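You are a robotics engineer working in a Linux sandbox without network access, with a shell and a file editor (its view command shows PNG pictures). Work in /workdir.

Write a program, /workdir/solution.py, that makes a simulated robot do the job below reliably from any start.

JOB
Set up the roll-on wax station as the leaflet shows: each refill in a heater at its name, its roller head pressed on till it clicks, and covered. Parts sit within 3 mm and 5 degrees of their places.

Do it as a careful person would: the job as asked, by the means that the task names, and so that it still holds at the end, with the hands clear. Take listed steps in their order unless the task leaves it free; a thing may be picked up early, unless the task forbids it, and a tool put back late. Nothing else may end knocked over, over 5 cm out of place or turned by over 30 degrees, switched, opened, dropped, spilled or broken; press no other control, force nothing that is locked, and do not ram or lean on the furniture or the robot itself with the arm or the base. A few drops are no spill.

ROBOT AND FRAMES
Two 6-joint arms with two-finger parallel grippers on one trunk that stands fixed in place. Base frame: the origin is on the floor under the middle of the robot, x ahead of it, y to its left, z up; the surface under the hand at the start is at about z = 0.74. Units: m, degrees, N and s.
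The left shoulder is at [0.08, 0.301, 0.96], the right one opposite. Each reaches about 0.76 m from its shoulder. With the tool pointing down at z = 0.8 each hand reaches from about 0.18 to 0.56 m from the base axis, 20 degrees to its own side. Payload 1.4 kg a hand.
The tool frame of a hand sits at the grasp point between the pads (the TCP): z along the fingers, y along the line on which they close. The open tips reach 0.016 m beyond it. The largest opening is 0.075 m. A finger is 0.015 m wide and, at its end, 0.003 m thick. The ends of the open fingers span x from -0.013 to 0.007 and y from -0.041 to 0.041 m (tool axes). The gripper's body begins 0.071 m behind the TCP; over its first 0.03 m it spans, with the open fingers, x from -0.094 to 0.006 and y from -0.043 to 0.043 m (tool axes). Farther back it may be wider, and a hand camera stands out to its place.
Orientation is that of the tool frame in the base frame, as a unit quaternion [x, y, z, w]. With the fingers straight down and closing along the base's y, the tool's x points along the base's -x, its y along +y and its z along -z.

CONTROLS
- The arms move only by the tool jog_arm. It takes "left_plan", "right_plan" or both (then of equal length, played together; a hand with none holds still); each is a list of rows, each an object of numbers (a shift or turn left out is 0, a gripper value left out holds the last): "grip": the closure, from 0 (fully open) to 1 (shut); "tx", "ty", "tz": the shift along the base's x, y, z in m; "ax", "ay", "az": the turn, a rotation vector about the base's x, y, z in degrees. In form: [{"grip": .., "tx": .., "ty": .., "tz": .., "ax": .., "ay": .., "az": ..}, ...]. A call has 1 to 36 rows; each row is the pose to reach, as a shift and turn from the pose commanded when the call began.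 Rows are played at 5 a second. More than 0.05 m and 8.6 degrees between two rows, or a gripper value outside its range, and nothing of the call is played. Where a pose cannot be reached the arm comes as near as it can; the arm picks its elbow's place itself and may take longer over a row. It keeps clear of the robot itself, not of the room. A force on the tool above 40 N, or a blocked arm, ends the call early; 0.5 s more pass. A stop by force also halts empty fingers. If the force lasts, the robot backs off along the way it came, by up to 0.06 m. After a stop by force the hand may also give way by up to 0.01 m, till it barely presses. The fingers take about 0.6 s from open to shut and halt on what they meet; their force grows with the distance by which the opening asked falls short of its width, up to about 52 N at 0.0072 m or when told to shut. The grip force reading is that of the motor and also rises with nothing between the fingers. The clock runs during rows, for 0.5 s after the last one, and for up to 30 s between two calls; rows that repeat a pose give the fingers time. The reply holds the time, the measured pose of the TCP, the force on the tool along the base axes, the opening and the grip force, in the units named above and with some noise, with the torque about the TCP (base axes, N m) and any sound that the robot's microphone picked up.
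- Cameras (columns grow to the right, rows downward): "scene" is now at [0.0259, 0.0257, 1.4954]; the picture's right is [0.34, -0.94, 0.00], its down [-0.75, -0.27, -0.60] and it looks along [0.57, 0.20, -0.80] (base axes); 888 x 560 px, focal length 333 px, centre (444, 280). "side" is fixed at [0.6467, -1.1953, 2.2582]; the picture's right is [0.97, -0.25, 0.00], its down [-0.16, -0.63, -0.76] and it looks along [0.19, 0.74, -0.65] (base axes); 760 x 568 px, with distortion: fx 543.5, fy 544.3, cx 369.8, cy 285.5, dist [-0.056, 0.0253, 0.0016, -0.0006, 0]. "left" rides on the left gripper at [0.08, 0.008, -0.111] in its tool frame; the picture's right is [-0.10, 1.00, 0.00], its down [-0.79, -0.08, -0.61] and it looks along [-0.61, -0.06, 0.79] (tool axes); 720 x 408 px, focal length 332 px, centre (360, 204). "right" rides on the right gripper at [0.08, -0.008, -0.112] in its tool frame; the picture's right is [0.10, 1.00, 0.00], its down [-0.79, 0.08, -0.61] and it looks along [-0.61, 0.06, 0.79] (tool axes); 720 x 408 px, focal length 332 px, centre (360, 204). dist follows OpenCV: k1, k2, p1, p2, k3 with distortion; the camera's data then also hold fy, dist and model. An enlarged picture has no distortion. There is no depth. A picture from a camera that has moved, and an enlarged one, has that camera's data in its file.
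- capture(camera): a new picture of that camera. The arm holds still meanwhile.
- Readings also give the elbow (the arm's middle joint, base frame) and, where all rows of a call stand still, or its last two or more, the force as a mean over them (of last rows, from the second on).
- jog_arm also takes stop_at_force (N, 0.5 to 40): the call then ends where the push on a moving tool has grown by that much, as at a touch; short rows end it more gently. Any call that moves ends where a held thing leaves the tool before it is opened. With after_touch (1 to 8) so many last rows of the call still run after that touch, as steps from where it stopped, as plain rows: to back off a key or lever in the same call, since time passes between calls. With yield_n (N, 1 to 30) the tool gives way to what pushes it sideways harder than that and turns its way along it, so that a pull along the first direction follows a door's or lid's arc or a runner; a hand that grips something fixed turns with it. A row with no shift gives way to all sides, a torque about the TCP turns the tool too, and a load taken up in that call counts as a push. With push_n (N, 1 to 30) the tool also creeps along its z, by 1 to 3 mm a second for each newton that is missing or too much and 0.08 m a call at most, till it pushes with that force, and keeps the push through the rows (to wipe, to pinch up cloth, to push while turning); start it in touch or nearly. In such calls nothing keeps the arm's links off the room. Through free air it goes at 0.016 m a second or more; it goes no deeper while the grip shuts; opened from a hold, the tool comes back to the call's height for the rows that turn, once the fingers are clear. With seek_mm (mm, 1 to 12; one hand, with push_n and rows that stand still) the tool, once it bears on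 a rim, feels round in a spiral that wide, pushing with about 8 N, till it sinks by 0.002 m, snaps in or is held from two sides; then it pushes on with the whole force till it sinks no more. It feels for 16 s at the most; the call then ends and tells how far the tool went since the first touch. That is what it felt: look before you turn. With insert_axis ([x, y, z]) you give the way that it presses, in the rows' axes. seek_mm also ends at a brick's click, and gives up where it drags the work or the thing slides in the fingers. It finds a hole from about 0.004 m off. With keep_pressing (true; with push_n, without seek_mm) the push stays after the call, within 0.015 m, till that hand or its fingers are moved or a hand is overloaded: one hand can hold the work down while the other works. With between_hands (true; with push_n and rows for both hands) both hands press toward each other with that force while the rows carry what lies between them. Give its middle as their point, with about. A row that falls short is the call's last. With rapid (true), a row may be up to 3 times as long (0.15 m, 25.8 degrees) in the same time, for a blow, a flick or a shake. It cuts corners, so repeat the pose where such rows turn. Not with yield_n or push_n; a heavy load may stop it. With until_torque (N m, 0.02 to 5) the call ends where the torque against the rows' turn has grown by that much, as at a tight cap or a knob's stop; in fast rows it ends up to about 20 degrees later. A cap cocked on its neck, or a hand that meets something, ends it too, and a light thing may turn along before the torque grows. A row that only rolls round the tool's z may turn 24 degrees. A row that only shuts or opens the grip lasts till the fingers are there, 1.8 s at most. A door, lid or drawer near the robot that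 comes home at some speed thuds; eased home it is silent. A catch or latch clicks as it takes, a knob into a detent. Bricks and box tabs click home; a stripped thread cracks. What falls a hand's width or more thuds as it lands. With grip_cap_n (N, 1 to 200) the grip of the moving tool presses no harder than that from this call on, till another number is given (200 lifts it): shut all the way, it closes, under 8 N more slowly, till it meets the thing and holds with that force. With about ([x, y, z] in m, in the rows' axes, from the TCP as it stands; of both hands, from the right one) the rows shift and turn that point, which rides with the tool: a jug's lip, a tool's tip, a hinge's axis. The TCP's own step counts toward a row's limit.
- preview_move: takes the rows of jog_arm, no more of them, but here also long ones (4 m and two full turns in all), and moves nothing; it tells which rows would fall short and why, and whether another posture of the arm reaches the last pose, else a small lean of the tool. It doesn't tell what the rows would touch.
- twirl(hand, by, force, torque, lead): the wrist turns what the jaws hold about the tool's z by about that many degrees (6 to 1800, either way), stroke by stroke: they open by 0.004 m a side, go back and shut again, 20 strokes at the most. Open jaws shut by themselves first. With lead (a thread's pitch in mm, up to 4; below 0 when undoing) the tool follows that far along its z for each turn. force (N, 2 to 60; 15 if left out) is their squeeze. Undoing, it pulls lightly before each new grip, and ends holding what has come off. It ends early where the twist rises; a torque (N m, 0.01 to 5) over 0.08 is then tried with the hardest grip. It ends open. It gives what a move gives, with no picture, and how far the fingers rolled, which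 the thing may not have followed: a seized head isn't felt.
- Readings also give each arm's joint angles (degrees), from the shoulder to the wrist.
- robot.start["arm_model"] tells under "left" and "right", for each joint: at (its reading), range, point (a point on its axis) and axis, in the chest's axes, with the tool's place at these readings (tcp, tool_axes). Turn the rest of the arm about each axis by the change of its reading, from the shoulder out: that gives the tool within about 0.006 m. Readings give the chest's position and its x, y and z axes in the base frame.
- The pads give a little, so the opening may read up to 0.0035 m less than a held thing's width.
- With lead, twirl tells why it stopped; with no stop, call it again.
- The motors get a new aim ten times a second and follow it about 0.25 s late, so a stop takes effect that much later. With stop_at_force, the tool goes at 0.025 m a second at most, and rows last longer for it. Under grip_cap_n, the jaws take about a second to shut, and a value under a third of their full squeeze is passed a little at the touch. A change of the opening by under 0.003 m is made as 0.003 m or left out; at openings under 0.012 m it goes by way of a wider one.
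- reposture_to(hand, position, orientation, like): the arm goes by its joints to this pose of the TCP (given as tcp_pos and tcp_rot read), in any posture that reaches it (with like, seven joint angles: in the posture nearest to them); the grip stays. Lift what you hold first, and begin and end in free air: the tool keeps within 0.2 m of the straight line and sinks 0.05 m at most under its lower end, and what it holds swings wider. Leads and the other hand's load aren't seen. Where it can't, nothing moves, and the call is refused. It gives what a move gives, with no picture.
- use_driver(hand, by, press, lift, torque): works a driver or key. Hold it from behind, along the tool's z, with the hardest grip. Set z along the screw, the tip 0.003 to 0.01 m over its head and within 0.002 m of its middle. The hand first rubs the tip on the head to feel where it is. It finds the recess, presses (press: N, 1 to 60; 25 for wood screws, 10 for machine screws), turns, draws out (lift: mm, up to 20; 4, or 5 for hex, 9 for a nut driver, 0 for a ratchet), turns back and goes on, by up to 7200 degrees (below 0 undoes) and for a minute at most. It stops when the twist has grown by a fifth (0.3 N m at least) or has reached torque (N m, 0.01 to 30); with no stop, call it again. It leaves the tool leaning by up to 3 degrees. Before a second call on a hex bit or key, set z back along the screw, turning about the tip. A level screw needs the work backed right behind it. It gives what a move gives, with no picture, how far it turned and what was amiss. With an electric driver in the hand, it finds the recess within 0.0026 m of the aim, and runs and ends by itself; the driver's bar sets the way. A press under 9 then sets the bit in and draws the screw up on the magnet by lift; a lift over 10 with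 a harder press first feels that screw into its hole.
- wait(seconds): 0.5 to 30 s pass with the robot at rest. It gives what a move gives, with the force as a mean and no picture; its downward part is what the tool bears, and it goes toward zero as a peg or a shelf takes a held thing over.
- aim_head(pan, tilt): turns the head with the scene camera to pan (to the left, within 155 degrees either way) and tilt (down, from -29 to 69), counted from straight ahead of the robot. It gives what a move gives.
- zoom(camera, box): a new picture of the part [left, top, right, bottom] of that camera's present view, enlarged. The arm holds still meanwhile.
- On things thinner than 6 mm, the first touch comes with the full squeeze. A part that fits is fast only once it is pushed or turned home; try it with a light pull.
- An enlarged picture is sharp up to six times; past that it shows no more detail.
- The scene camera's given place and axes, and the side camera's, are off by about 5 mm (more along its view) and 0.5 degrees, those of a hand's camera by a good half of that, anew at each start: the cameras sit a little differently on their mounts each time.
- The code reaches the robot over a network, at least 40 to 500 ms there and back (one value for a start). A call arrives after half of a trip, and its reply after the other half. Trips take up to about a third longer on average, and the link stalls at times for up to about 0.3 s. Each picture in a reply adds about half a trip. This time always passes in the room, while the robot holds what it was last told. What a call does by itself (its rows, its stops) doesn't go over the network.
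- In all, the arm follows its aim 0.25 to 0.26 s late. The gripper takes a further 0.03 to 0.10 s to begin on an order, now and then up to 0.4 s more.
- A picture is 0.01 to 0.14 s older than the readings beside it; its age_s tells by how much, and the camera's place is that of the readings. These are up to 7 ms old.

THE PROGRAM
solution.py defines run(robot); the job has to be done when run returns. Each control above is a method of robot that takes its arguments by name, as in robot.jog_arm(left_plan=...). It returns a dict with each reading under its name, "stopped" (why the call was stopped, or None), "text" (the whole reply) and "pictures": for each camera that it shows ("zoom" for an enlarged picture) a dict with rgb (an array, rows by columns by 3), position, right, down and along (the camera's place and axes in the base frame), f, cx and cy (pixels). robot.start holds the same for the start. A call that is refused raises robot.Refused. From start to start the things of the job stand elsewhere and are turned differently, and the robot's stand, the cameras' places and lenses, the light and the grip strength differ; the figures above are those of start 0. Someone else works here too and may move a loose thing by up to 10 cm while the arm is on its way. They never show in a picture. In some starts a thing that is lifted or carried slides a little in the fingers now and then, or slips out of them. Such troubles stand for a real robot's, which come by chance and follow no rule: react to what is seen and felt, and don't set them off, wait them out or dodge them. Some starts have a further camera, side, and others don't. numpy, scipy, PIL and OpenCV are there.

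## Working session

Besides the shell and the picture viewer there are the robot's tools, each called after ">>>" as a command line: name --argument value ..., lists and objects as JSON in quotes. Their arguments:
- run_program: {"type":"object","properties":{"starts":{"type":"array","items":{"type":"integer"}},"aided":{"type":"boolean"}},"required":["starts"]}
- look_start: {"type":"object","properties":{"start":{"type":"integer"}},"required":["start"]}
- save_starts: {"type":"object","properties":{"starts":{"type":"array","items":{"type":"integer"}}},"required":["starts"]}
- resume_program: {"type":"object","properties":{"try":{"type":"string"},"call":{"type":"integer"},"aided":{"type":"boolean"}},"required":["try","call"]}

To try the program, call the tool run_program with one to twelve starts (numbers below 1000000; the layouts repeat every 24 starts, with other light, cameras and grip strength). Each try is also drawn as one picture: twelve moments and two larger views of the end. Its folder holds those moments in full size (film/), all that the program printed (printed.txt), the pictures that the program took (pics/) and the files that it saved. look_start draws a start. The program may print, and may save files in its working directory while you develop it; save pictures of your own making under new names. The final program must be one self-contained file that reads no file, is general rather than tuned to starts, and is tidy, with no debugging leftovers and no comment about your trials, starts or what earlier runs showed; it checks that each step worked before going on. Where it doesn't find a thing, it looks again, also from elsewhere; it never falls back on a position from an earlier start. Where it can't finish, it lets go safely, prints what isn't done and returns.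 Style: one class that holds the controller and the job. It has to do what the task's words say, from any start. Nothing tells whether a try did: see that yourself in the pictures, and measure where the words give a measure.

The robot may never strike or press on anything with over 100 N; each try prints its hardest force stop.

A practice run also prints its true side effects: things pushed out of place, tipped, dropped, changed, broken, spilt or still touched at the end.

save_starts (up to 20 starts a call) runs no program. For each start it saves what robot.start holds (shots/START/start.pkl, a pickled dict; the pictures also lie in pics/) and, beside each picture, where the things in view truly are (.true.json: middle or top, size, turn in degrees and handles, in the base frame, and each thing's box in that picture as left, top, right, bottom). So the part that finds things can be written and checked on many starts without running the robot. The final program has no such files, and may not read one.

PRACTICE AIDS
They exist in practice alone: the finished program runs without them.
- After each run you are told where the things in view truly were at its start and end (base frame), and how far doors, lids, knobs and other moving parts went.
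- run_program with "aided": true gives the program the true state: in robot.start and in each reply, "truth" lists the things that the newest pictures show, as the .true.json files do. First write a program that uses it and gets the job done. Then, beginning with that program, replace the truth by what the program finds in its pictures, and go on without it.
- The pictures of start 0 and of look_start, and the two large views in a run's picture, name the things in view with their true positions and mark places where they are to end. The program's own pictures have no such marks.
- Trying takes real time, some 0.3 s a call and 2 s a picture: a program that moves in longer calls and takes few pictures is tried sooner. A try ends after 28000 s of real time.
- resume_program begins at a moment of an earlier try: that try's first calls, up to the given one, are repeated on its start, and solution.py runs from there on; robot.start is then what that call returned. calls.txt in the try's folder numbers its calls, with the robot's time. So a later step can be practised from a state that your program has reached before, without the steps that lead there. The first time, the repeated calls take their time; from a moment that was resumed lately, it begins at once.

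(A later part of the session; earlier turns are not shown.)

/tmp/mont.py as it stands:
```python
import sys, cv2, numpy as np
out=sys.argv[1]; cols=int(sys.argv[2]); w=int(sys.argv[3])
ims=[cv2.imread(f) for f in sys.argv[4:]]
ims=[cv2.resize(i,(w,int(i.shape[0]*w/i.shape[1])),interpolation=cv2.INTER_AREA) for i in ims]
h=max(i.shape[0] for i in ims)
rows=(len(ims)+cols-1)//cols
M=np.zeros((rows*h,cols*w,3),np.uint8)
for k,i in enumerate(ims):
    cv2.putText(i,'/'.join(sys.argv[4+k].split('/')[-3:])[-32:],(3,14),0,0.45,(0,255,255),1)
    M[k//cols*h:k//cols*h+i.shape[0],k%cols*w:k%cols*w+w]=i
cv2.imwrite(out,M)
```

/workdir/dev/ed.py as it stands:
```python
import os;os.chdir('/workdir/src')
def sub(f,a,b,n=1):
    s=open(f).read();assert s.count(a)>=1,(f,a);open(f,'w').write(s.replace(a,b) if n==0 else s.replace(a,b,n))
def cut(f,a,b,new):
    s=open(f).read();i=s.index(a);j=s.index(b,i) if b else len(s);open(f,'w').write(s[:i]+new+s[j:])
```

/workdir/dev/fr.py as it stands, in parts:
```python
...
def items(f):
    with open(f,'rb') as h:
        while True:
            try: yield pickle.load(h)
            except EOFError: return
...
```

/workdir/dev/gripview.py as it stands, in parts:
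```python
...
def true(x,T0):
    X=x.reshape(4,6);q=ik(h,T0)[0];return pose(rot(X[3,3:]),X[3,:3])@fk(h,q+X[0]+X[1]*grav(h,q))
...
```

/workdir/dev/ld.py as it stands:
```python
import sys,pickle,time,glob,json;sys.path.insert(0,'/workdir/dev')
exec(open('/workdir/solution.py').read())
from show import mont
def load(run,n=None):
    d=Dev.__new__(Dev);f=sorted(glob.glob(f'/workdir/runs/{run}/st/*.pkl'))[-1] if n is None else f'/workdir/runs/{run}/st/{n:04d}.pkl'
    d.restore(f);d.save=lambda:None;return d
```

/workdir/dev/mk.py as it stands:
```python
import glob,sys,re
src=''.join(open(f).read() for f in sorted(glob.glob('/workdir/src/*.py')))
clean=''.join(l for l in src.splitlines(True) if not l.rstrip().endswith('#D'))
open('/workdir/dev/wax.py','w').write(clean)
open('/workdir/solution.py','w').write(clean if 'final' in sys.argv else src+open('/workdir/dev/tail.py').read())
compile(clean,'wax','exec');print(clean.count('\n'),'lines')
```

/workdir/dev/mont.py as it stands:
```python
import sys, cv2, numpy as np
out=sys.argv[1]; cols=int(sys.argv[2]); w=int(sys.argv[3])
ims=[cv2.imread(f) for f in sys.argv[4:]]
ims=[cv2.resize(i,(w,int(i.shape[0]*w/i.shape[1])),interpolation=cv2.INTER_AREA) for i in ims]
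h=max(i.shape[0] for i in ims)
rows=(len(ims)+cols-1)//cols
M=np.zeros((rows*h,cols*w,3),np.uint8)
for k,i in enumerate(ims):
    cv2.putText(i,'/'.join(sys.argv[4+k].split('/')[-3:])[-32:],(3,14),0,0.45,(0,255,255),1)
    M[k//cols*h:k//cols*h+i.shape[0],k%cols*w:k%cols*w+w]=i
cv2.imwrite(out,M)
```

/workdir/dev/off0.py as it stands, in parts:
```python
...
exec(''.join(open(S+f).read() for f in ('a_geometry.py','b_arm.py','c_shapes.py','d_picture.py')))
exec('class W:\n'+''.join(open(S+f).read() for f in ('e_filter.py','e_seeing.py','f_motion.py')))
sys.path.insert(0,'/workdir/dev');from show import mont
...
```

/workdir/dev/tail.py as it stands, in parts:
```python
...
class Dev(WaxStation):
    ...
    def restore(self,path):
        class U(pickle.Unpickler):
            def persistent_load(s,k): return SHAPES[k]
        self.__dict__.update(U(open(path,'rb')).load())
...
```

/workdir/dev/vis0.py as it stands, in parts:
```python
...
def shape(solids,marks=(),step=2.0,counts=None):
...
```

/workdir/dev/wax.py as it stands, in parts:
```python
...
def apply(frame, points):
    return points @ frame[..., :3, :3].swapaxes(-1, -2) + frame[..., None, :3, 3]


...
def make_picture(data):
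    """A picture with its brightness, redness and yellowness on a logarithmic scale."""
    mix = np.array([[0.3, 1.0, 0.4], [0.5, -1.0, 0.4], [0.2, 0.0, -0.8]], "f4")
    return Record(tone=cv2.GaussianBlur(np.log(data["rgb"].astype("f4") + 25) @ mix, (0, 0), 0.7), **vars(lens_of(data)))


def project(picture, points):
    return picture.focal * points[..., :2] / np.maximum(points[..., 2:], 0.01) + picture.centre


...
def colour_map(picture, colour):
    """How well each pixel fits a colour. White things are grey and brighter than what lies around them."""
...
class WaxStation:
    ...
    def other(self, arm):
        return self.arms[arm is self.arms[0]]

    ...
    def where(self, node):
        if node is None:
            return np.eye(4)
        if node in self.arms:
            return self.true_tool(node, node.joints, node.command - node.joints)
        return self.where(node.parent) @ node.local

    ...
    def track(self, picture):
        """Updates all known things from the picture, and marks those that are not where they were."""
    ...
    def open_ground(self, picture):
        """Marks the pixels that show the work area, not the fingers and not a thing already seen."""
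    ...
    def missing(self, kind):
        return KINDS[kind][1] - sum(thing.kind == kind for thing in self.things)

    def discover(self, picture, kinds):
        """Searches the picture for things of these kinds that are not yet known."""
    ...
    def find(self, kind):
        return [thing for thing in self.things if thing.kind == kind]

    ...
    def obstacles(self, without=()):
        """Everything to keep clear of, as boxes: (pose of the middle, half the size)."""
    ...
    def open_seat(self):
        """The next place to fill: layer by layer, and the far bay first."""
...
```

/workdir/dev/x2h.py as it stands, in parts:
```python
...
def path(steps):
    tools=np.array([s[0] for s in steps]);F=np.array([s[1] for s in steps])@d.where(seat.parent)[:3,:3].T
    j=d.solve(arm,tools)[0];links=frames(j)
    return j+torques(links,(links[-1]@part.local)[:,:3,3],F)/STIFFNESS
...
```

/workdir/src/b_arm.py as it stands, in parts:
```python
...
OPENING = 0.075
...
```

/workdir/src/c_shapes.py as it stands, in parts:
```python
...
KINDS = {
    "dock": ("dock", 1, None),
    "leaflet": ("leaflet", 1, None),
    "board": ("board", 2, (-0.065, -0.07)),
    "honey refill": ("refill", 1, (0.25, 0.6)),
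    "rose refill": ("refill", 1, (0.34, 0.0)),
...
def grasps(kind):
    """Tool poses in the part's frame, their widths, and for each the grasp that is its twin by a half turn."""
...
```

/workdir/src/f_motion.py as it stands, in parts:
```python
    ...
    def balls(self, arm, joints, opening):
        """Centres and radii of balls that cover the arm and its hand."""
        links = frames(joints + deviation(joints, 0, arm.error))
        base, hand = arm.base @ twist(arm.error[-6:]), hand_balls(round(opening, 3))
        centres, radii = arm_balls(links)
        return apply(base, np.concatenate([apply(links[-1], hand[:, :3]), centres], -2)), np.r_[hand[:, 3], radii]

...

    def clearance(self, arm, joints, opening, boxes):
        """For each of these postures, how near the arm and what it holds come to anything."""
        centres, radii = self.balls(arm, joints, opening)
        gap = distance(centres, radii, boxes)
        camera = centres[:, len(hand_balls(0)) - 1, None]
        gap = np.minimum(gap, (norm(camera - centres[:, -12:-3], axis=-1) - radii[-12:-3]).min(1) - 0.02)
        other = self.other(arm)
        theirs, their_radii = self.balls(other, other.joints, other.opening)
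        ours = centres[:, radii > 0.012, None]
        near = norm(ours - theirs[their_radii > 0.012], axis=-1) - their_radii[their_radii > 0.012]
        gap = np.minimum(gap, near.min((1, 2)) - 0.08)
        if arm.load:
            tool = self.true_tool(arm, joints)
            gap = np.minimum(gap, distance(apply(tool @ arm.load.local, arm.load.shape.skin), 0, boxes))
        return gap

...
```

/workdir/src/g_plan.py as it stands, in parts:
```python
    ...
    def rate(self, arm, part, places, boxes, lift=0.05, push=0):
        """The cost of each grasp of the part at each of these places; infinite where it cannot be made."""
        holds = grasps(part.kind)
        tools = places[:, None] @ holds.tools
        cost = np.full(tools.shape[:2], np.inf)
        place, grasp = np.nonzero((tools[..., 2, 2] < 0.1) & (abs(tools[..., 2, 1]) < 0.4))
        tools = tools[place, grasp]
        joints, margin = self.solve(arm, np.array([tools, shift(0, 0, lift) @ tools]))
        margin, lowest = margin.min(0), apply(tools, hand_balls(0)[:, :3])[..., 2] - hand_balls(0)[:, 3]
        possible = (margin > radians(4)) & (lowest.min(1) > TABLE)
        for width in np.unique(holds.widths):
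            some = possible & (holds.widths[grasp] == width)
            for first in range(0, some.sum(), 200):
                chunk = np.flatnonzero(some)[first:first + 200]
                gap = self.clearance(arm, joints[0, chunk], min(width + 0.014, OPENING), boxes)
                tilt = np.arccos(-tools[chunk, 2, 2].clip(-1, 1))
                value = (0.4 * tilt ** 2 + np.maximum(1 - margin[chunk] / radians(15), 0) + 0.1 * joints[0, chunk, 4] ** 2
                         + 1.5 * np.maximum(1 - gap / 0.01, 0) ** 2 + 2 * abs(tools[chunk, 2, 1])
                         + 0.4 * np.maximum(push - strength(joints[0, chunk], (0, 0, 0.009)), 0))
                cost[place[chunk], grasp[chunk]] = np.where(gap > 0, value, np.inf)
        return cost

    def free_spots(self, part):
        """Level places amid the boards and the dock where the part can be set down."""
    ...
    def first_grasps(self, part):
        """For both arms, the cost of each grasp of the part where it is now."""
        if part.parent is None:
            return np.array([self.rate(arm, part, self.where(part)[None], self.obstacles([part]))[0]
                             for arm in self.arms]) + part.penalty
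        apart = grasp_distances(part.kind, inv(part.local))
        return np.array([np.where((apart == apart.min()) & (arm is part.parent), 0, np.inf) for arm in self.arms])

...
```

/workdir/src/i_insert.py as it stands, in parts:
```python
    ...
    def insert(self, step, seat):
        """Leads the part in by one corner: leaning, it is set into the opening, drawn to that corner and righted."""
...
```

```bash
cd /workdir && grep -v "      pic" runs/019_start0/log.txt | cut -c1-170 | sed 's/lag \[[^]]*\]//'
```

```text
[410 722s] SETBACK no grasp brings the narrow head to its place
[411 726s] SETBACK no grasp brings the narrow head to its place
[412 730s] SETBACK no grasp brings the narrow head to its place
[412 730s] SETBACK no grasp brings the narrow head to its place
[412 730s] st recent call last):
  File "solution.py", line 1395, in advance
    step = self.plan(parts, seat)
  File "solution.py", line 1508, in plan
    self.save();s=super().plan(parts,seat)
                  ~~~~~~~~~~~~^^^^^^^^^^^^
  File "solution.py", line 1187, in plan
    raise Setback(f"no grasp brings the {seat.kind} to its place")
<run_path>.Setback: no grasp brings the narrow head to its place

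[412 730s] end [2, 2, 2] cpu 8.8
```

```bash
cd /workdir && python3 - <<'E'
exec(open('/workdir/dev/ed.py').read())
sub('f_motion.py','''    def clearance(self, arm, joints, opening, boxes):
        """For each of these postures, how near the arm and what it holds come to anything."""''','''    def clearance(self, arm, joints, opening, boxes, planned=False):
        """For each of these postures, how near the arm and its load come to anything, now or as planned for later."""''')
sub('f_motion.py','self.balls(other, other.joints, other.opening)','self.balls(other, other.rest if planned else other.joints, other.opening)')
sub('f_motion.py','''        if arm.load:
            tool = self.true''','''        if arm.load and not planned:
            tool = self.true''')
sub('g_plan.py','min(width + 0.014, OPENING), boxes)','min(width + 0.014, OPENING), boxes, planned=True)')
E
python3 dev/mk.py
```

```text
1424 lines
```

>>> resume_program --try "014_start0" --call 410 --aided true

```text
start 0: the program ran to its end; ended at 871 s after 69 calls; force stops 0; side effects: none; picture: runs/020_start0/film.png
truly, at the start (base frame, m): wax heater dock middle [0.486, 0.042, 0.759], turned -8.0 degrees; heater sleeve middle [0.493, 0.363, 0.798], turned -71.0 degrees; honey wax refill middle [0.501, -0.137, 0.807], turned -88.0 degrees; roller cover middle [0.362, 0.498, 0.76], turned -136.0 degrees; heater sleeve middle [0.39, 0.268, 0.798], turned -162.0 degrees; rose wax refill middle [0.547, -0.212, 0.807], turned -93.0 degrees; roller cover middle [0.36, 0.444, 0.76], turned 39.0 degrees; heater sleeve middle [0.581, 0.348, 0.798], turned 172.0 degrees; aloe wax refill middle [0.491, -0.288, 0.807], turned -84.0 degrees; roller cover middle [0.413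, 0.35, 0.76], turned -91.0 degrees; wide roller head middle [0.343, -0.241, 0.751], turned 76.0 degrees; medium roller head middle [0.395, -0.14, 0.759], turned 75.0 degrees; narrow roller head middle [0.451, -0.196, 0.759], turned 83.0 degrees; right wax station board middle [0.492, -0.209, 0.748], turned -93.0 degrees; left wax station board middle [0.475, 0.403, 0.744], turned -80.0 degrees
truly, at the end (base frame, m): wax heater dock middle [0.486, 0.042, 0.759], turned -8.0 degrees; heater sleeve middle [0.402, 0.059, 0.804], turned 172.0 degrees; honey wax refill middle [0.402, 0.058, 0.825], turned -8.0 degrees; roller cover middle [0.362, 0.498, 0.76], turned -136.0 degrees; heater sleeve middle [0.57, 0.036, 0.804], turned 172.0 degrees; rose wax refill middle [0.487, 0.047, 0.825], turned -9.0 degrees; roller cover middle [0.36, 0.444, 0.76], turned 39.0 degrees; heater sleeve middle [0.486, 0.047, 0.804], turned 172.0 degrees; aloe wax refill middle [0.571, 0.036, 0.825], turned -8.0 degrees; roller cover middle [0.413, 0.35, 0.76], turned -91.0 degrees; wide roller head middle [0.343, -0.241, 0.751], turned 76.0 degrees; medium roller head middle [0.486, 0.046, 0.894], turned 171.0 degrees; narrow roller head middle [0.571, 0.036, 0.893], turned 173.0 degrees; left wax station board middle [0.475, 0.403, 0.744], turned -80.0 degrees; wax station leaflet middle [0.76, 0.132, 0.873], turned -86.0 degrees; right wax station board middle [0.492, -0.209, 0.748], turned -93.0 degrees
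[474 854s] SETBACK no grasp brings the wide head to its place
[476 861s] SETBACK no grasp brings the wide head to its place
[478 866s] SETBACK no grasp brings the wide head to its place
[479 871s] SETBACK no grasp brings the wide head to its place
[479 871s] most recent call last):
  File "solution.py", line 1395, in advance
    step = self.plan(parts, seat)
  File "solution.py", line 1508, in plan
    self.save();s=super().plan(parts,seat)
                  ~~~~~~~~~~~~^^^^^^^^^^^^
  File "solution.py", line 1187, in plan
    raise Setback(f"no grasp brings the {seat.kind} to its place")
<run_path>.Setback: no grasp brings the wide head to its place

[479 871s] end [2, 3, 3] cpu 25.1
```

```bash
cd /workdir && grep -v "      pic" runs/020_start0/log.txt | cut -c1-170 | sed 's/lag \[[^]]*\]//'
```

```text
[410 722s] plan narrow head [58.  3. 92.] up 1.0 right FINAL cost 3.5 w49 tilt pick 64 put 65
[412 724s]    hover [-1.  -0.1 35.6] [ 2.1 -0.6 -0.2]  T[0.572, 0.04, 0.928] y173 t5
[415 728s]    ready [ 5 11] [ 3.8  4.3 20.8] [-11.3   4.9   0.1]  T[0.565, 0.032, 0.914] y173 t11
[417 734s]    straight [-0.5 -0.7  5. ] [-1.7  0.2  0.7]  T[0.571, 0.038, 0.898] y173 t0
[418 736s]    press 6 [-0.42, -0.66, 7.98] [0.5 1.  1.5] [-0.5  0.1  0.4]  T[0.571, 0.037, 0.897] y173 t1
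[419 738s]    press 10 [-0.43, -0.64, 11.13] [ 1.2  2.2 -0.7] [-0.  -0.4  0.3]  T[0.571, 0.036, 0.896] y173 t1
[420 739s]    press 14 [0.34, -0.43, 14.47] [ 2.8  2.3 -3.2] [ 0.5 -1.1  0.3]  T[0.571, 0.036, 0.896] y173 t1
[421 741s] TEXT ['heard: snap'] {'heard': 'snap'}
[421 741s]    press 18 [-1.7, -0.31, 18.62] [ 3.2  2.9 -7.4] [ 0.8 -1.2  0.2]  T[0.571, 0.036, 0.893] y173 t1
[423 744s]    eased [-0.3  1.9 -0.1] [ 3.8 -0.1  0.4]  T[0.571, 0.037, 0.893] y173 t1
[427 756s]    after [ 0.  -0.2 -0. ] [ 0.2  0.1 -0.3]  T[0.571, 0.036, 0.893] y173 t1
[427 756s] plan medium head [ 39. -14.  77.] up -0.3 right stage [ 42. -29.  76.] cost 6.7 w49 tilt pick -2 put -3
[436 777s] grasp [-1.1  0.4 -0. ] [-0.5 -0.1 -0.1] 48.7
[448 795s] plan medium head [ 41. -29.  77.] up -0.3 right FINAL cost 3.9 w49 tilt pick -43 put 65
[456 812s] grasp [ 0.5 -0.8 -2.1] [-0.4 -0.1 -0.3] 48.7
[460 822s]    hover [ 0.4  0.2 38.8] [-0.4 -0.5 -0.3]  T[0.485, 0.048, 0.932] y171 t1
[462 824s]    ready [ 5 11] [ 3.1  2.9 21.1] [-8.7  4.6  0.1]  T[0.48, 0.042, 0.913] y171 t11
[464 831s]    straight [-0.8  1.6  3.8] [1.6 0.1 0.8]  T[0.486, 0.046, 0.897] y171 t2
[465 834s]    press 6 [0.78, 0.12, 8.09] [0.7 0.3 1.6] [0.3 0.1 0.2]  T[0.487, 0.047, 0.897] y171 t4
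[466 835s]    press 10 [-0.48, -0.49, 11.65] [ 1.   2.  -0.9] [ 0.5 -0.4 -0.3]  T[0.486, 0.046, 0.896] y171 t4
[467 837s]    press 14 [-1.78, -1.14, 15.07] [ 1.6  2.7 -3.7] [ 0.7 -0.8 -0.3]  T[0.487, 0.046, 0.895] y171 t4
[468 839s] TEXT ['heard: snap'] {'heard': 'snap'}
[468 839s]    press 18 [-0.59, -0.6, 18.95] [ 4.2  3.6 -8.2] [ 1.2 -1.1 -0.1]  T[0.487, 0.046, 0.894] y171 t4
[470 841s]    eased [-1.1  2.4 -0.5] [ 0.2 -0.1 -0.2]  T[0.487, 0.046, 0.894] y171 t4
[474 854s]    after [-0.8  0.6 -0. ] [-0.8  0.1 -0.6]  T[0.486, 0.046, 0.894] y171 t4
[474 854s] SETBACK no grasp brings the wide head to its place
[476 861s] SETBACK no grasp brings the wide head to its place
[478 866s] SETBACK no grasp brings the wide head to its place
[479 871s] SETBACK no grasp brings the wide head to its place
[479 871s] most recent call last):
  File "solution.py", line 1395, in advance
    step = self.plan(parts, seat)
  File "solution.py", line 1508, in plan
    self.save();s=super().plan(parts,seat)
                  ~~~~~~~~~~~~^^^^^^^^^^^^
  File "solution.py", line 1187, in plan
    raise Setback(f"no grasp brings the {seat.kind} to its place")
<run_path>.Setback: no grasp brings the wide head to its place

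[479 871s] end [2, 3, 3] cpu 25.1
```

```bash
cd /workdir/runs/020_start0 && ls pic | tail -8; grep "      pic" log.txt | tail -7 | cut -c1-200; python3 - <<'E'
import sys;sys.path.insert(0,'/workdir/dev')
from ld import *
ims=[]
for n in (460,464,470,474):
    d=Dev.__new__(Dev);d.restore('pic/%04d.pkl'%n);e=d.extra;arm=[a for a in d.arms if a.name==e['arm']][0]
    t=d.find('medium head')[0];p=make_picture(e['data']);c=project(p,apply(inv(d.where(arm.camera))@d.where(t),t.shape.middle[None]))[0].astype(int)
    im=cv2.getRectSubPix(e['data']['rgb'],(200,150),tuple(map(float,c)));ims.append(cv2.resize(im,None,fx=4,fy=4,interpolation=cv2.INTER_CUBIC))
    print(n,[ (t['name'],t['centre'],t['yaw'],t['tilt']) for t in e['truth'] if 'medium' in t['name'] or 'rose' in t['name']])
cv2.imwrite('/tmp/m.png',np.vstack([np.hstack(ims[:2]),np.hstack(ims[2:])])[...,::-1])
E
```

```text
0452.pkl
0455.pkl
0458.pkl
0460.pkl
0462.pkl
0464.pkl
0470.pkl
0474.pkl
      pic 455 right: +medi 0.95/1.00/0.6
      pic 458 right: +boar 0.97/0.36/1.6; +medi 0.94/0.86/0.4
      pic 460 right: +hone 0.95/0.50/3.6; +rose 0.88/0.52/2.1; +narr 0.89/1.00/2.7; +medi 0.85/0.86/0.4; +cove 0.82/0.91/1.2; cove 0.83/0.90/0.7; cove 0.75/0.72/0.8; +cove 0.88/0.74/3.2; +cove 0.92/0.
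      pic 462 right: +hone 0.93/0.43/2.1; +rose 0.95/0.40/1.9; +slee 0.97/0.33/3.5; +narr 0.94/0.71/1.9; +medi 0.84/0.85/1.2; medi 0.59/0.92/3.0; cove 0.74/0.47/0.2; +cove 0.87/0.56/2.7; cove 0.55/0.4
      pic 464 right: +hone 0.95/0.43/1.7; +rose 0.95/0.28/4.3; +slee 0.91/0.29/2.4; +slee 0.96/0.39/1.4; +slee 0.96/0.41/2.7; +narr 0.92/0.82/1.4; +medi 0.82/0.74/1.6; medi 0.73/0.33/2.5; +cove 0.74/0
      pic 470 right: +hone 0.95/0.43/1.1; +slee 0.92/0.32/2.2; +slee 0.94/0.42/2.5; +slee 0.95/0.42/2.0; +narr 0.93/0.71/1.5; +medi 0.81/0.59/0.8; medi 0.81/0.68/0.3; +cove 0.76/0.83/1.4; cove 0.73/0.
      pic 474 right: +boar 0.90/0.57/1.1; +boar 0.96/0.82/2.5; +dock 0.95/0.45/1.4; slee 0.71/0.30/1.0; +slee 0.79/0.36/0.8; +narr 0.79/0.39/1.8; +medi 0.89/1.00/3.0; cove 0.57/0.78/1.9; +cove 0.95/0.
460 [('rose wax refill', [0.486, 0.048, 0.825], -9.0, 0), ('medium roller head', [0.485, 0.048, 0.932], 171.0, 1)]
464 [('rose wax refill', [0.486, 0.047, 0.825], -8.0, 0), ('medium roller head', [0.486, 0.046, 0.897], 171.0, 2)]
470 [('rose wax refill', [0.487, 0.047, 0.826], -9.0, 0), ('medium roller head', [0.487, 0.046, 0.894], 171.0, 4)]
474 [('rose wax refill', [0.487, 0.047, 0.825], -9.0, 0), ('medium roller head', [0.486, 0.046, 0.894], 171.0, 4)]
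```

View /tmp/m.png

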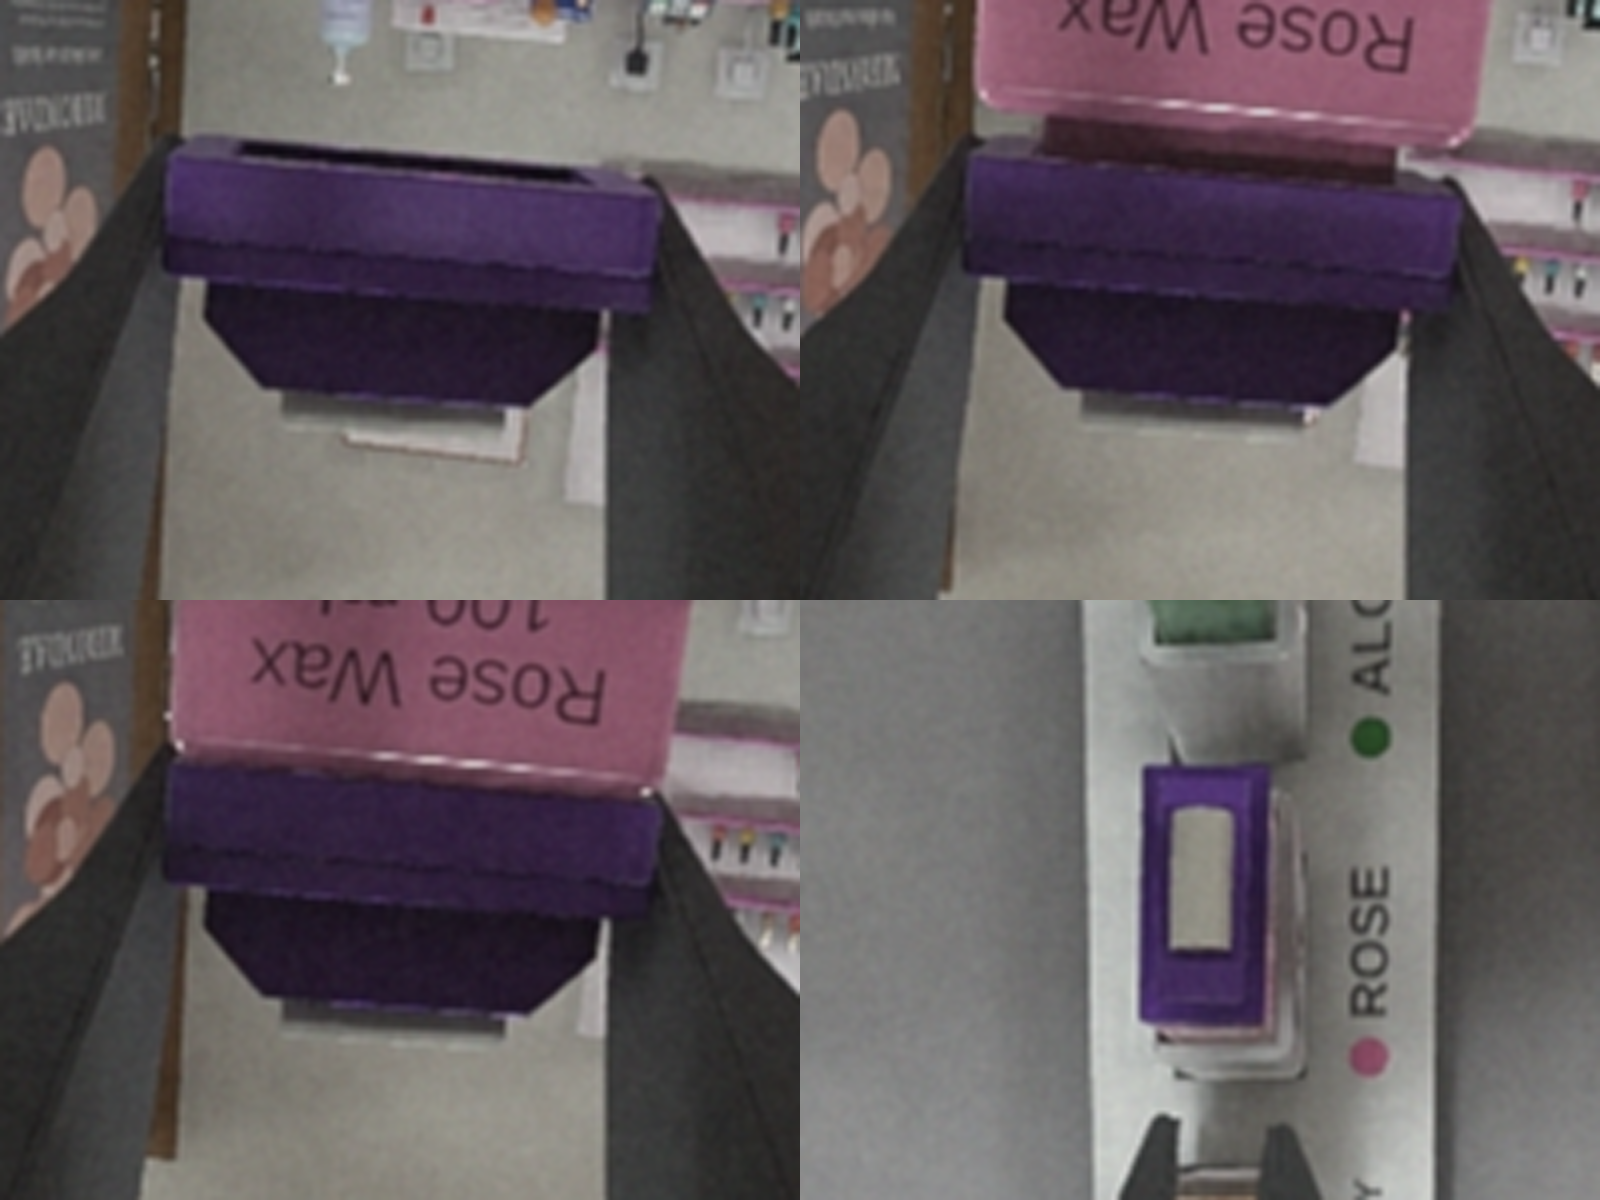

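```bash
cd /workdir && head -3 runs/020_start0/calls.txt | cut -c1-150; tail -2 runs/020_start0/calls.txt | cut -c1-150; cat > dev/p1.py <<'E'
import sys;sys.path.insert(0,'/workdir/dev')
from ld import *
d=load('020_start0',474);seat=d.open_seat();part=d.find(seat.kind)[0];print(d.where(part).round(3).tolist(),part.parent)
holds=grasps(seat.kind);tilt=np.tile(np.arange(-180,180,5),4);q=np.repeat(np.arange(4),72)
def show(c):
    for a in range(2):
        for k in range(4):
            ok=np.isfinite(c[a])&(q==k)
            if ok.any(): print('  arm',a,'q',k,' '.join('%d:%.1f'%x for x in zip(tilt[ok],c[a][ok])))
print('first');show(d.first_grasps(part))
goal=d.where(seat.parent)@seat.local
print('finish');show(np.array([d.rate(arm,part,goal[None],d.obstacles([part]),.037,24)[0] for arm in d.arms]))
print(np.round(d.free_spots(part),2).tolist())
E
OMP_NUM_THREADS=1 python3 dev/p1.py
```

```text
1 2.2 s jog_arm
2 4.4 s jog_arm
3 8.8 s jog_arm
478 866.1 s jog_arm
479 870.6 s jog_arm
[[-0.274, 0.2, 0.941, 0.527], [0.957, 0.151, 0.247, -0.697], [-0.093, 0.968, -0.233, 0.75], [0.0, 0.0, 0.0, 1.0]] None
first
finish
  arm 0 q 1 5:0.7 10:0.4 15:0.2 20:0.2 25:0.3 30:0.3 35:0.3 40:0.4 45:0.5 50:0.5 55:0.6 60:0.7 65:1.4 70:2.1 75:2.7 80:3.4 85:3.5
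  arm 0 q 2 5:0.7 10:0.2 15:0.2 20:0.2 25:0.3 30:0.3 35:0.3 40:0.4 45:0.4 50:0.5 55:1.5 60:2.3 65:2.9 70:3.4 75:3.9 80:4.2 85:5.0
  arm 0 q 3 -80:4.5 -75:4.1 -70:3.8 -65:3.6 -60:3.3 -55:3.0 -50:2.6 -45:2.2 -40:1.6 -35:0.9 -30:0.3 -25:0.3 -20:0.3 -15:0.4 -10:0.5 -5:0.6 0:0.7 5:0.8
  arm 1 q 2 20:0.7 25:0.4 30:0.3 35:0.3 40:0.4 45:0.5 50:0.5 55:0.6 60:0.7 65:0.8 70:0.9 75:1.0 80:1.1 85:1.3 90:1.5
  arm 1 q 3 20:0.4 25:0.2 30:0.3 35:0.3 40:0.4 45:0.4 50:0.5 55:1.3 60:2.1 65:2.7 70:3.2 75:3.6 80:3.9 85:4.2 90:4.9
[[0.43, -0.12, 0.75], [0.49, -0.18, 0.75], [0.54, 0.19, 0.74], [0.41, 0.21, 0.74], [0.42, -0.22, 0.75], [0.49, -0.26, 0.75], [0.42, -0.3, 0.75]]
```

```bash
cd /workdir/runs/014_start0 && grep -n "survey" log.txt; grep "      pic" log.txt | head -30 | cut -c1-150; ls pic | head -40 | tr '\n' ' '
```

```text
31:[45 87s] survey: missing [] cpu 33.3
      pic 4 left: +dock 0.97/0.76/0.1; +dock 0.97/0.75/1.5; +boar 0.86/0.53/3.1
      pic 6 left: +leaf 0.90/0.80/3.5
      pic 8 left: +boar 0.82/0.71/1.1
      pic 9 left: +slee 0.94/1.00/1.5
      pic 10 left: +slee 0.89/1.00/1.4
      pic 11 left: +slee 1.00/1.00/1.9
      pic 13 left: +boar 0.80/0.54/1.8; boar 0.79/0.54/0.9; +slee 0.95/1.00/1.4; +slee 0.91/0.98/1.1; +slee 0.74/0.41/1.6; slee 0.78/0.40/0.8
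      pic 14 left: +cove 0.86/0.78/0.9
      pic 15 left: 
      pic 16 left: 
      pic 19 right: +leaf 0.91/0.47/4.3; leaf 0.94/0.46/4.4; boar 0.90/0.63/5.3; +boar 0.90/0.63/3.0; +boar 0.93/0.25/4.0; +dock 0.97/0.78/2.7; +slee 
      pic 21 right: +leaf 0.93/0.50/2.8; boar 0.80/0.50/5.5; +boar 0.81/0.51/3.1; dock 0.91/0.32/6.7
      pic 22 right: +hone 0.95/1.00/0.9
      pic 23 right: +rose 0.92/1.00/1.3
      pic 24 right: +aloe 0.96/0.85/1.9
      pic 25 right: +narr 0.85/1.00/1.4
      pic 26 right: 
      pic 27 right: 
      pic 28 right: 
      pic 29 right: +wide 0.78/0.89/2.4
      pic 31 right: +boar 0.93/0.59/4.0; boar 0.92/0.59/2.6; +hone 0.96/1.00/3.4; +rose 0.92/0.72/3.5; +narr 0.79/1.00/1.2; narr 0.80/1.00/0.6; wide 0
      pic 32 right: +medi 0.92/0.98/1.4
      pic 35 left: +boar 0.87/0.57/2.3; +slee 0.92/0.97/0.8; +cove 0.89/1.00/1.4
      pic 36 left: +cove 0.90/1.00/1.3
      pic 37 left: 
      pic 38 left: 
      pic 40 left: +boar 0.87/0.56/1.7; boar 0.90/0.63/5.9; +boar 0.91/0.62/1.5; +dock 0.92/0.80/3.2; +hone 0.90/0.47/3.9; aloe 0.81/0.43/1.1; +aloe 0
      pic 41 left: 
      pic 42 left: 
      pic 44 left: +boar 0.92/0.34/2.0; +slee 0.91/0.95/3.0; slee 0.96/1.00/5.5; +slee 0.97/1.00/1.0; cove 0.80/1.00/1.1; +cove 0.88/1.00/1.6; +cove 0
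0004.pkl 0006.pkl 0008.pkl 0009.pkl 0010.pkl 0011.pkl 0013.pkl 0014.pkl 0015.pkl 0016.pkl 0019.pkl 0021.pkl 0022.pkl 0023.pkl 0024.pkl 0025.pkl 0026.pkl 0027.pkl 0028.pkl 0029.pkl 0031.pkl 0032.pkl 0035.pkl 0036.pkl 0037.pkl 0038.pkl 0040.pkl 0041.pkl 0042.pkl 0044.pkl 0045.pkl 0048.pkl 0049.pkl 0050.pkl 0051.pkl 0053.pkl 0054.pkl 0056.pkl 0057.pkl 0058.pkl 
```

```bash
cd /workdir/runs/014_start0/ov && python3 ../../../dev/mont.py /tmp/m.png 3 640 0004.jpg 0006.jpg 0008.jpg 0019.jpg 0021.jpg 0031.jpg 0026.jpg 0027.jpg 0029.jpg
```

```text
(no output)
```

View /tmp/m.png

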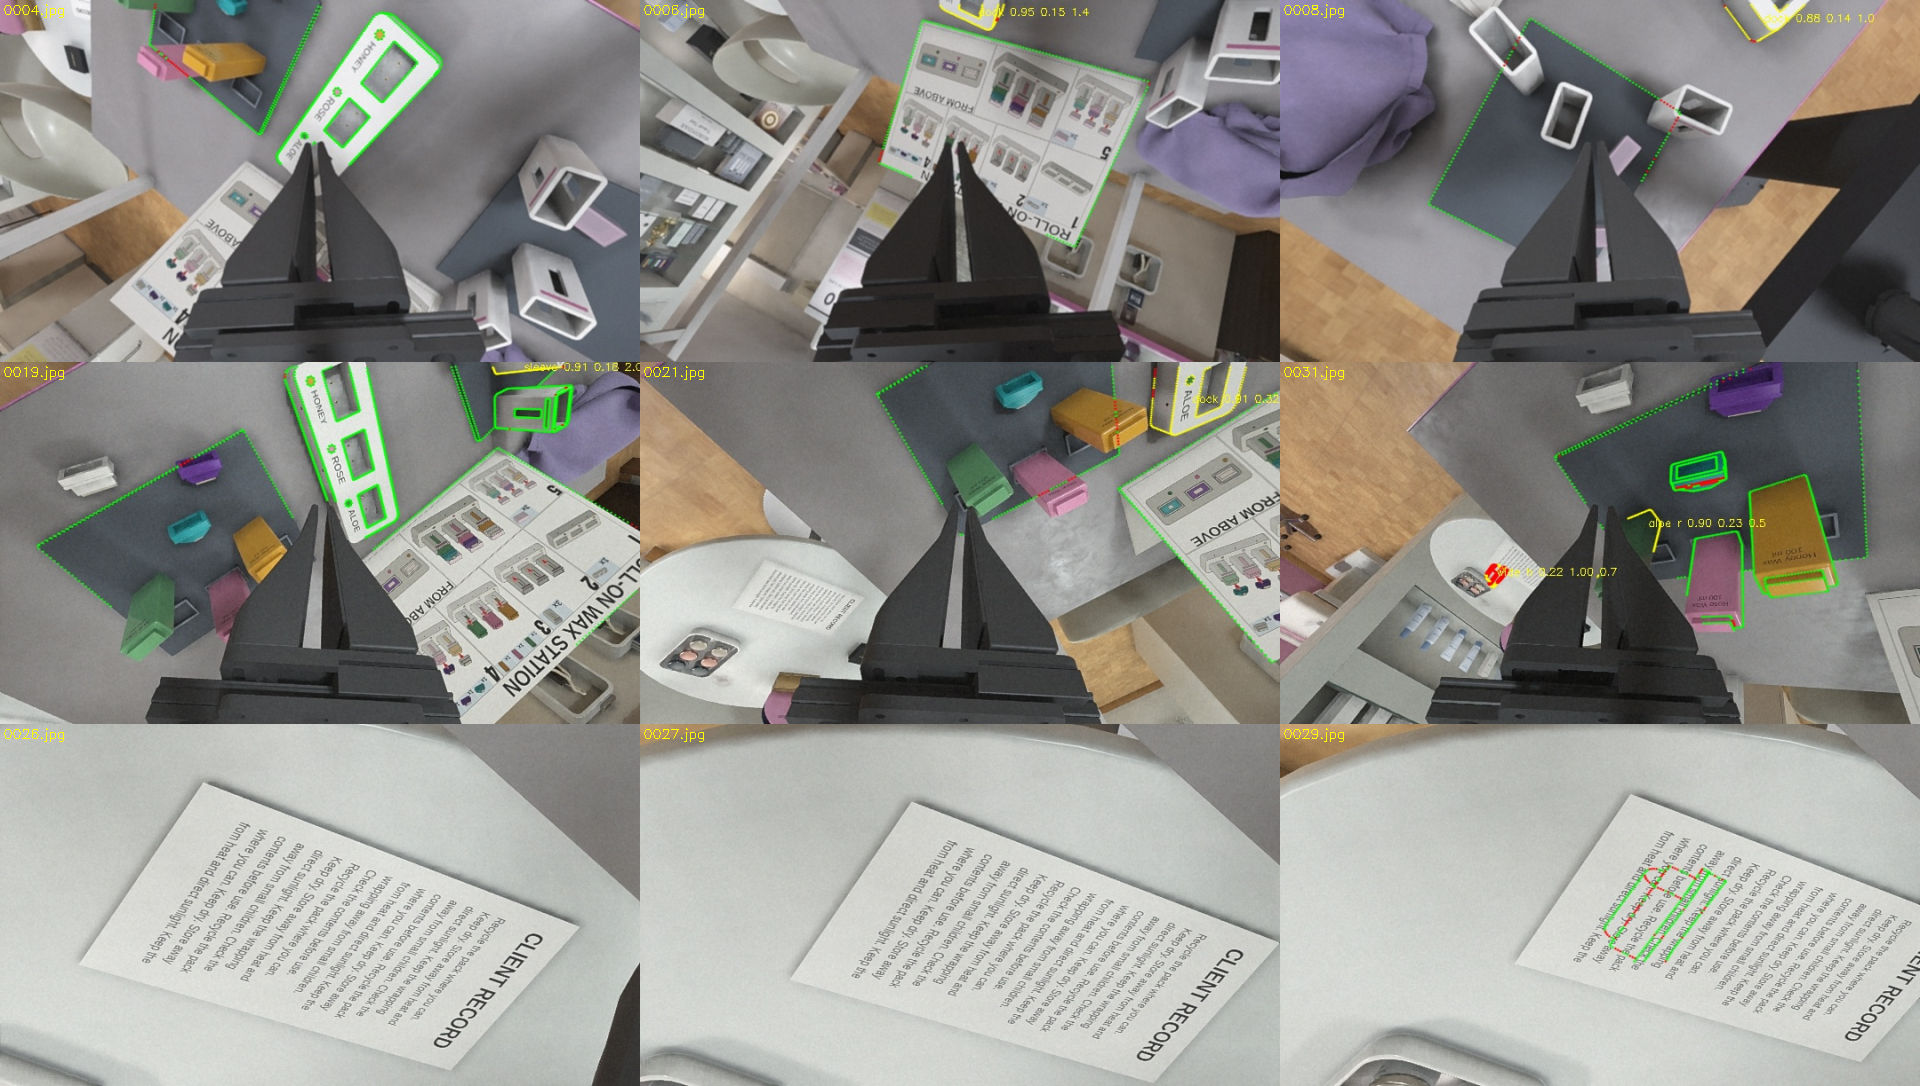

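```bash
cd /workdir/runs && for r in 014_start2 014_start4 012_start0; do grep "      pic" $r/log.txt | head -3 | cut -c1-150; done; python3 ../dev/mont.py /tmp/m.png 3 640 014_start2/ov/000[4-8].jpg $(ls 014_start4/ov/* | head -3) $(ls 012_start0/ov/* | head -3); cd ..; python3 - <<'E'
import json,glob
for s in list(range(12)):
    T={}
    for f in glob.glob(f'shots/{s}/pics/*.true.json'):
        j=json.load(open(f))
        for t in (j if isinstance(j,list) else j.get('things',[])): T[t['name']]=t
    print(s,[(n,t['centre'],t['yaw']) for n,t in T.items() if not any(k in n for k in('dock','board','sleeve','refill','head','cover'))])
E
```

```text
      pic 4 left: +dock 0.97/0.81/0.2; +dock 0.97/0.81/2.2
      pic 6 left: 
      pic 8 left: 
      pic 4 left: +dock 0.94/0.79/0.5; +dock 0.94/0.79/2.8
      pic 6 left: +boar 0.86/0.65/2.3
      pic 8 left: +boar 0.91/0.58/3.9
0 []
1 []
2 []
3 []
4 []
5 []
6 []
7 []
8 []
9 []
10 []
11 []grep: 012_start0/log.txt: No such file or directory
```

View /tmp/m.png

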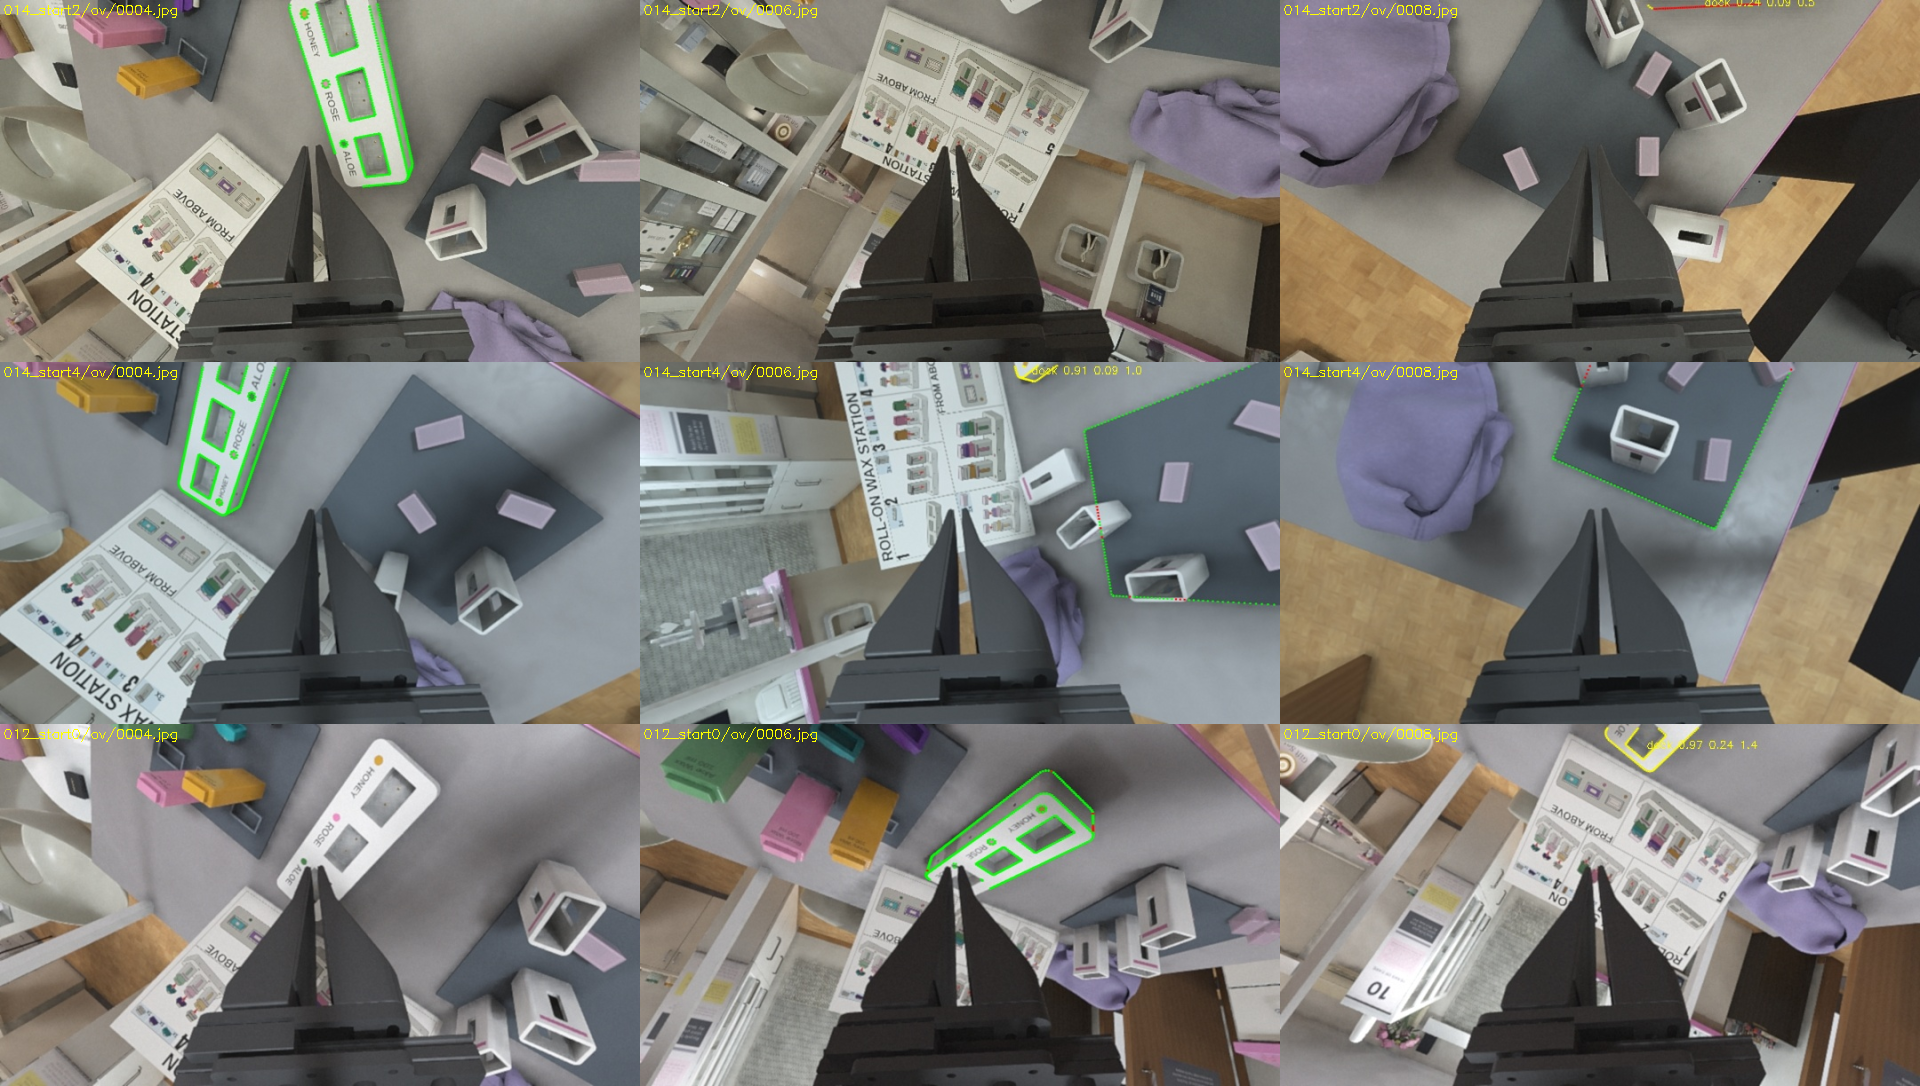

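```bash
cd /workdir && cat >> dev/ld.py <<'E'

def loadpic(run,n):
    d=Dev.__new__(Dev);d.restore(f'/workdir/runs/{run}/pic/{n:04d}.pkl');e=d.extra;d.save=lambda *a,**k:None
    p=make_picture(e['data']);p.arm=[a for a in d.arms if a.name==e['arm']][0];p.neutral=e['neutral'];p.seen=[];p.tried=[];p.fits=[];p.data=e['data'];p.n=n
    return d,p
E
cat > dev/p2.py <<'E'
import sys;sys.path.insert(0,'/workdir/dev')
from ld import *
ims=[]
for run,n,kind in (('014_start2',6,'leaflet'),('014_start4',6,'leaflet'),('014_start2',8,'board')):
    d,p=loadpic(run,n);d.track(p);d.open_ground(p)
    col=colour_map(p,KINDS[kind][2]);ims.append(np.uint8(np.dstack([col*p.open*255,col*128+p.open*60,p.open*60])))
    of=d.fit
    def fit(pic,t,s=0,l=None):
        f=of(pic,t,s,l)
        if f: w=d.where(pic.arm.camera)@f.view;print('   ',(t.local[:2,3]*100).round(),round(np.degrees(np.arctan2(t.local[1,0],t.local[0,0]))),'->',(w[:3,3]*100).round(),round(np.degrees(np.arctan2(w[1,0],w[0,0]))),'%.2f %.2f %.1f %.0f'%(f.support,f.shown,f.surprise,f.merit))
        return f
    d.fit=fit;print(run,kind);d.discover(p,[kind]);print(d.missing(kind))
cv2.imwrite('/tmp/m.png',cv2.resize(np.hstack(ims),None,fx=.7,fy=.7))
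E
OMP_NUM_THREADS=1 python3 dev/p2.py | awk 'NR<46'
```

```text
014_start2 leaflet
    [46. 14.] -8 -> [47. 11. 75.] -13 0.33 0.52 0.9 -28
    [ 39. -10.] -60 -> [37. -6. 73.] -66 0.34 0.45 2.9 -26
    [42.  9.] -22 -> [44.  6. 75.] -20 0.47 0.40 1.0 -7
    [84. 31.] 165 -> [88. 31. 75.] 167 0.29 0.64 1.1 -32
    [47. 24.] -150 -> [48. 22. 75.] -146 0.27 0.41 2.3 -22
    [43.  6.] -38 -> [47.  5. 75.] -36 0.35 0.42 1.0 -23
    [61. 30.] 38 -> [63. 30. 74.] 37 0.39 0.59 4.1 -26
    [58. 41.] 112 -> [62. 38. 74.] 95 0.40 0.54 6.6 -19
    [83. 27.] -173 -> [77. 25. 76.] -178 0.56 0.57 3.7 5
    [47. 26.] -150 -> [49. 24. 75.] -153 0.27 0.43 1.5 -25
    [43. 21.] -135 -> [47. 20. 74.] -142 0.26 0.40 2.3 -22
    [53.  8.] 15 -> [60.  6. 76.] 5 0.30 0.53 4.6 -34
    [53. 25.] -158 -> [57. 24. 74.] -168 0.34 0.41 2.8 -23
1
014_start4 leaflet
    [ 67. -10.] 68 -> [ 68. -10.  73.] 67 0.59 0.46 2.9 7
    [66. -6.] 82 -> [67. -9. 75.] 89 0.59 0.49 2.7 10
    [64. -3.] -98 -> [68. -7. 74.] -91 0.58 0.59 4.9 7
    [61. -7.] -112 -> [ 67. -10.  74.] -93 0.72 0.52 2.6 21
    [ 74. -17.] 38 -> [ 75. -21.  76.] 44 0.45 0.45 3.6 -9
    [77.  1.] 45 -> [78. -1. 75.] 37 0.37 0.56 1.4 -27
    [65. -9.] 53 -> [63. -8. 76.] 63 0.40 0.36 3.8 -12
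    [63. -8.] -128 -> [ 61. -12.  73.] -125 0.49 0.40 3.9 -3
    [72.  1.] 68 -> [72. -0. 74.] 65 0.57 0.37 2.3 4
    [66.  5.] 90 -> [67.  7. 75.] 95 0.55 0.62 11.9 3
    [67. 12.] 112 -> [68. 13. 74.] 118 0.35 0.86 0.9 -32
    [47. 19.] -105 -> [45. 14. 75.] -100 0.38 0.42 1.5 -16
    [42. 14.] -120 -> [42. 12. 74.] -117 0.29 0.42 2.2 -27
    [57. 25.] 150 -> [60. 25. 74.] 143 0.33 0.86 1.7 -42
    [46. 32.] 165 -> [46. 33. 75.] 163 0.30 0.59 2.5 -36
    [68.  2.] 53 -> [66.  2. 75.] 50 0.35 0.31 4.0 -15
    [ 60. -17.] -120 -> [ 61. -16.  73.] -119 0.53 0.38 2.7 -0
    [ 59. -15.] 75 -> [ 65. -13.  74.] 81 0.49 0.38 2.0 -4
    [ 62. -18.] -105 -> [ 66. -20.  75.] -92 0.76 0.51 1.5 29
    [ 66. -22.] 68 -> [ 62. -23.  74.] 68 0.54 0.34 1.1 1
    [ 66. -17.] 82 -> [ 66. -11.  76.] 81 0.71 0.42 6.6 20
    [ 61. -18.] 60 -> [ 59. -23.  75.] 61 0.54 0.23 1.4 1
    [ 72. -25.] 90 -> [ 76. -27.  74.] 84 0.45 0.34 1.7 -8
    [66. -3.] -98 -> [68. -2. 74.] -91 0.72 0.56 1.8 22
1
014_start2 board
    [51. 34.] 98 -> [50. 34. 75.] 99 0.79 0.68 0.7 30
    [48. 36.] 7 -> [48. 35. 74.] 9 0.53 0.76 0.7 -0
    [56. 30.] 150 -> [56. 30. 75.] 150 0.44 0.56 1.2 -9
```

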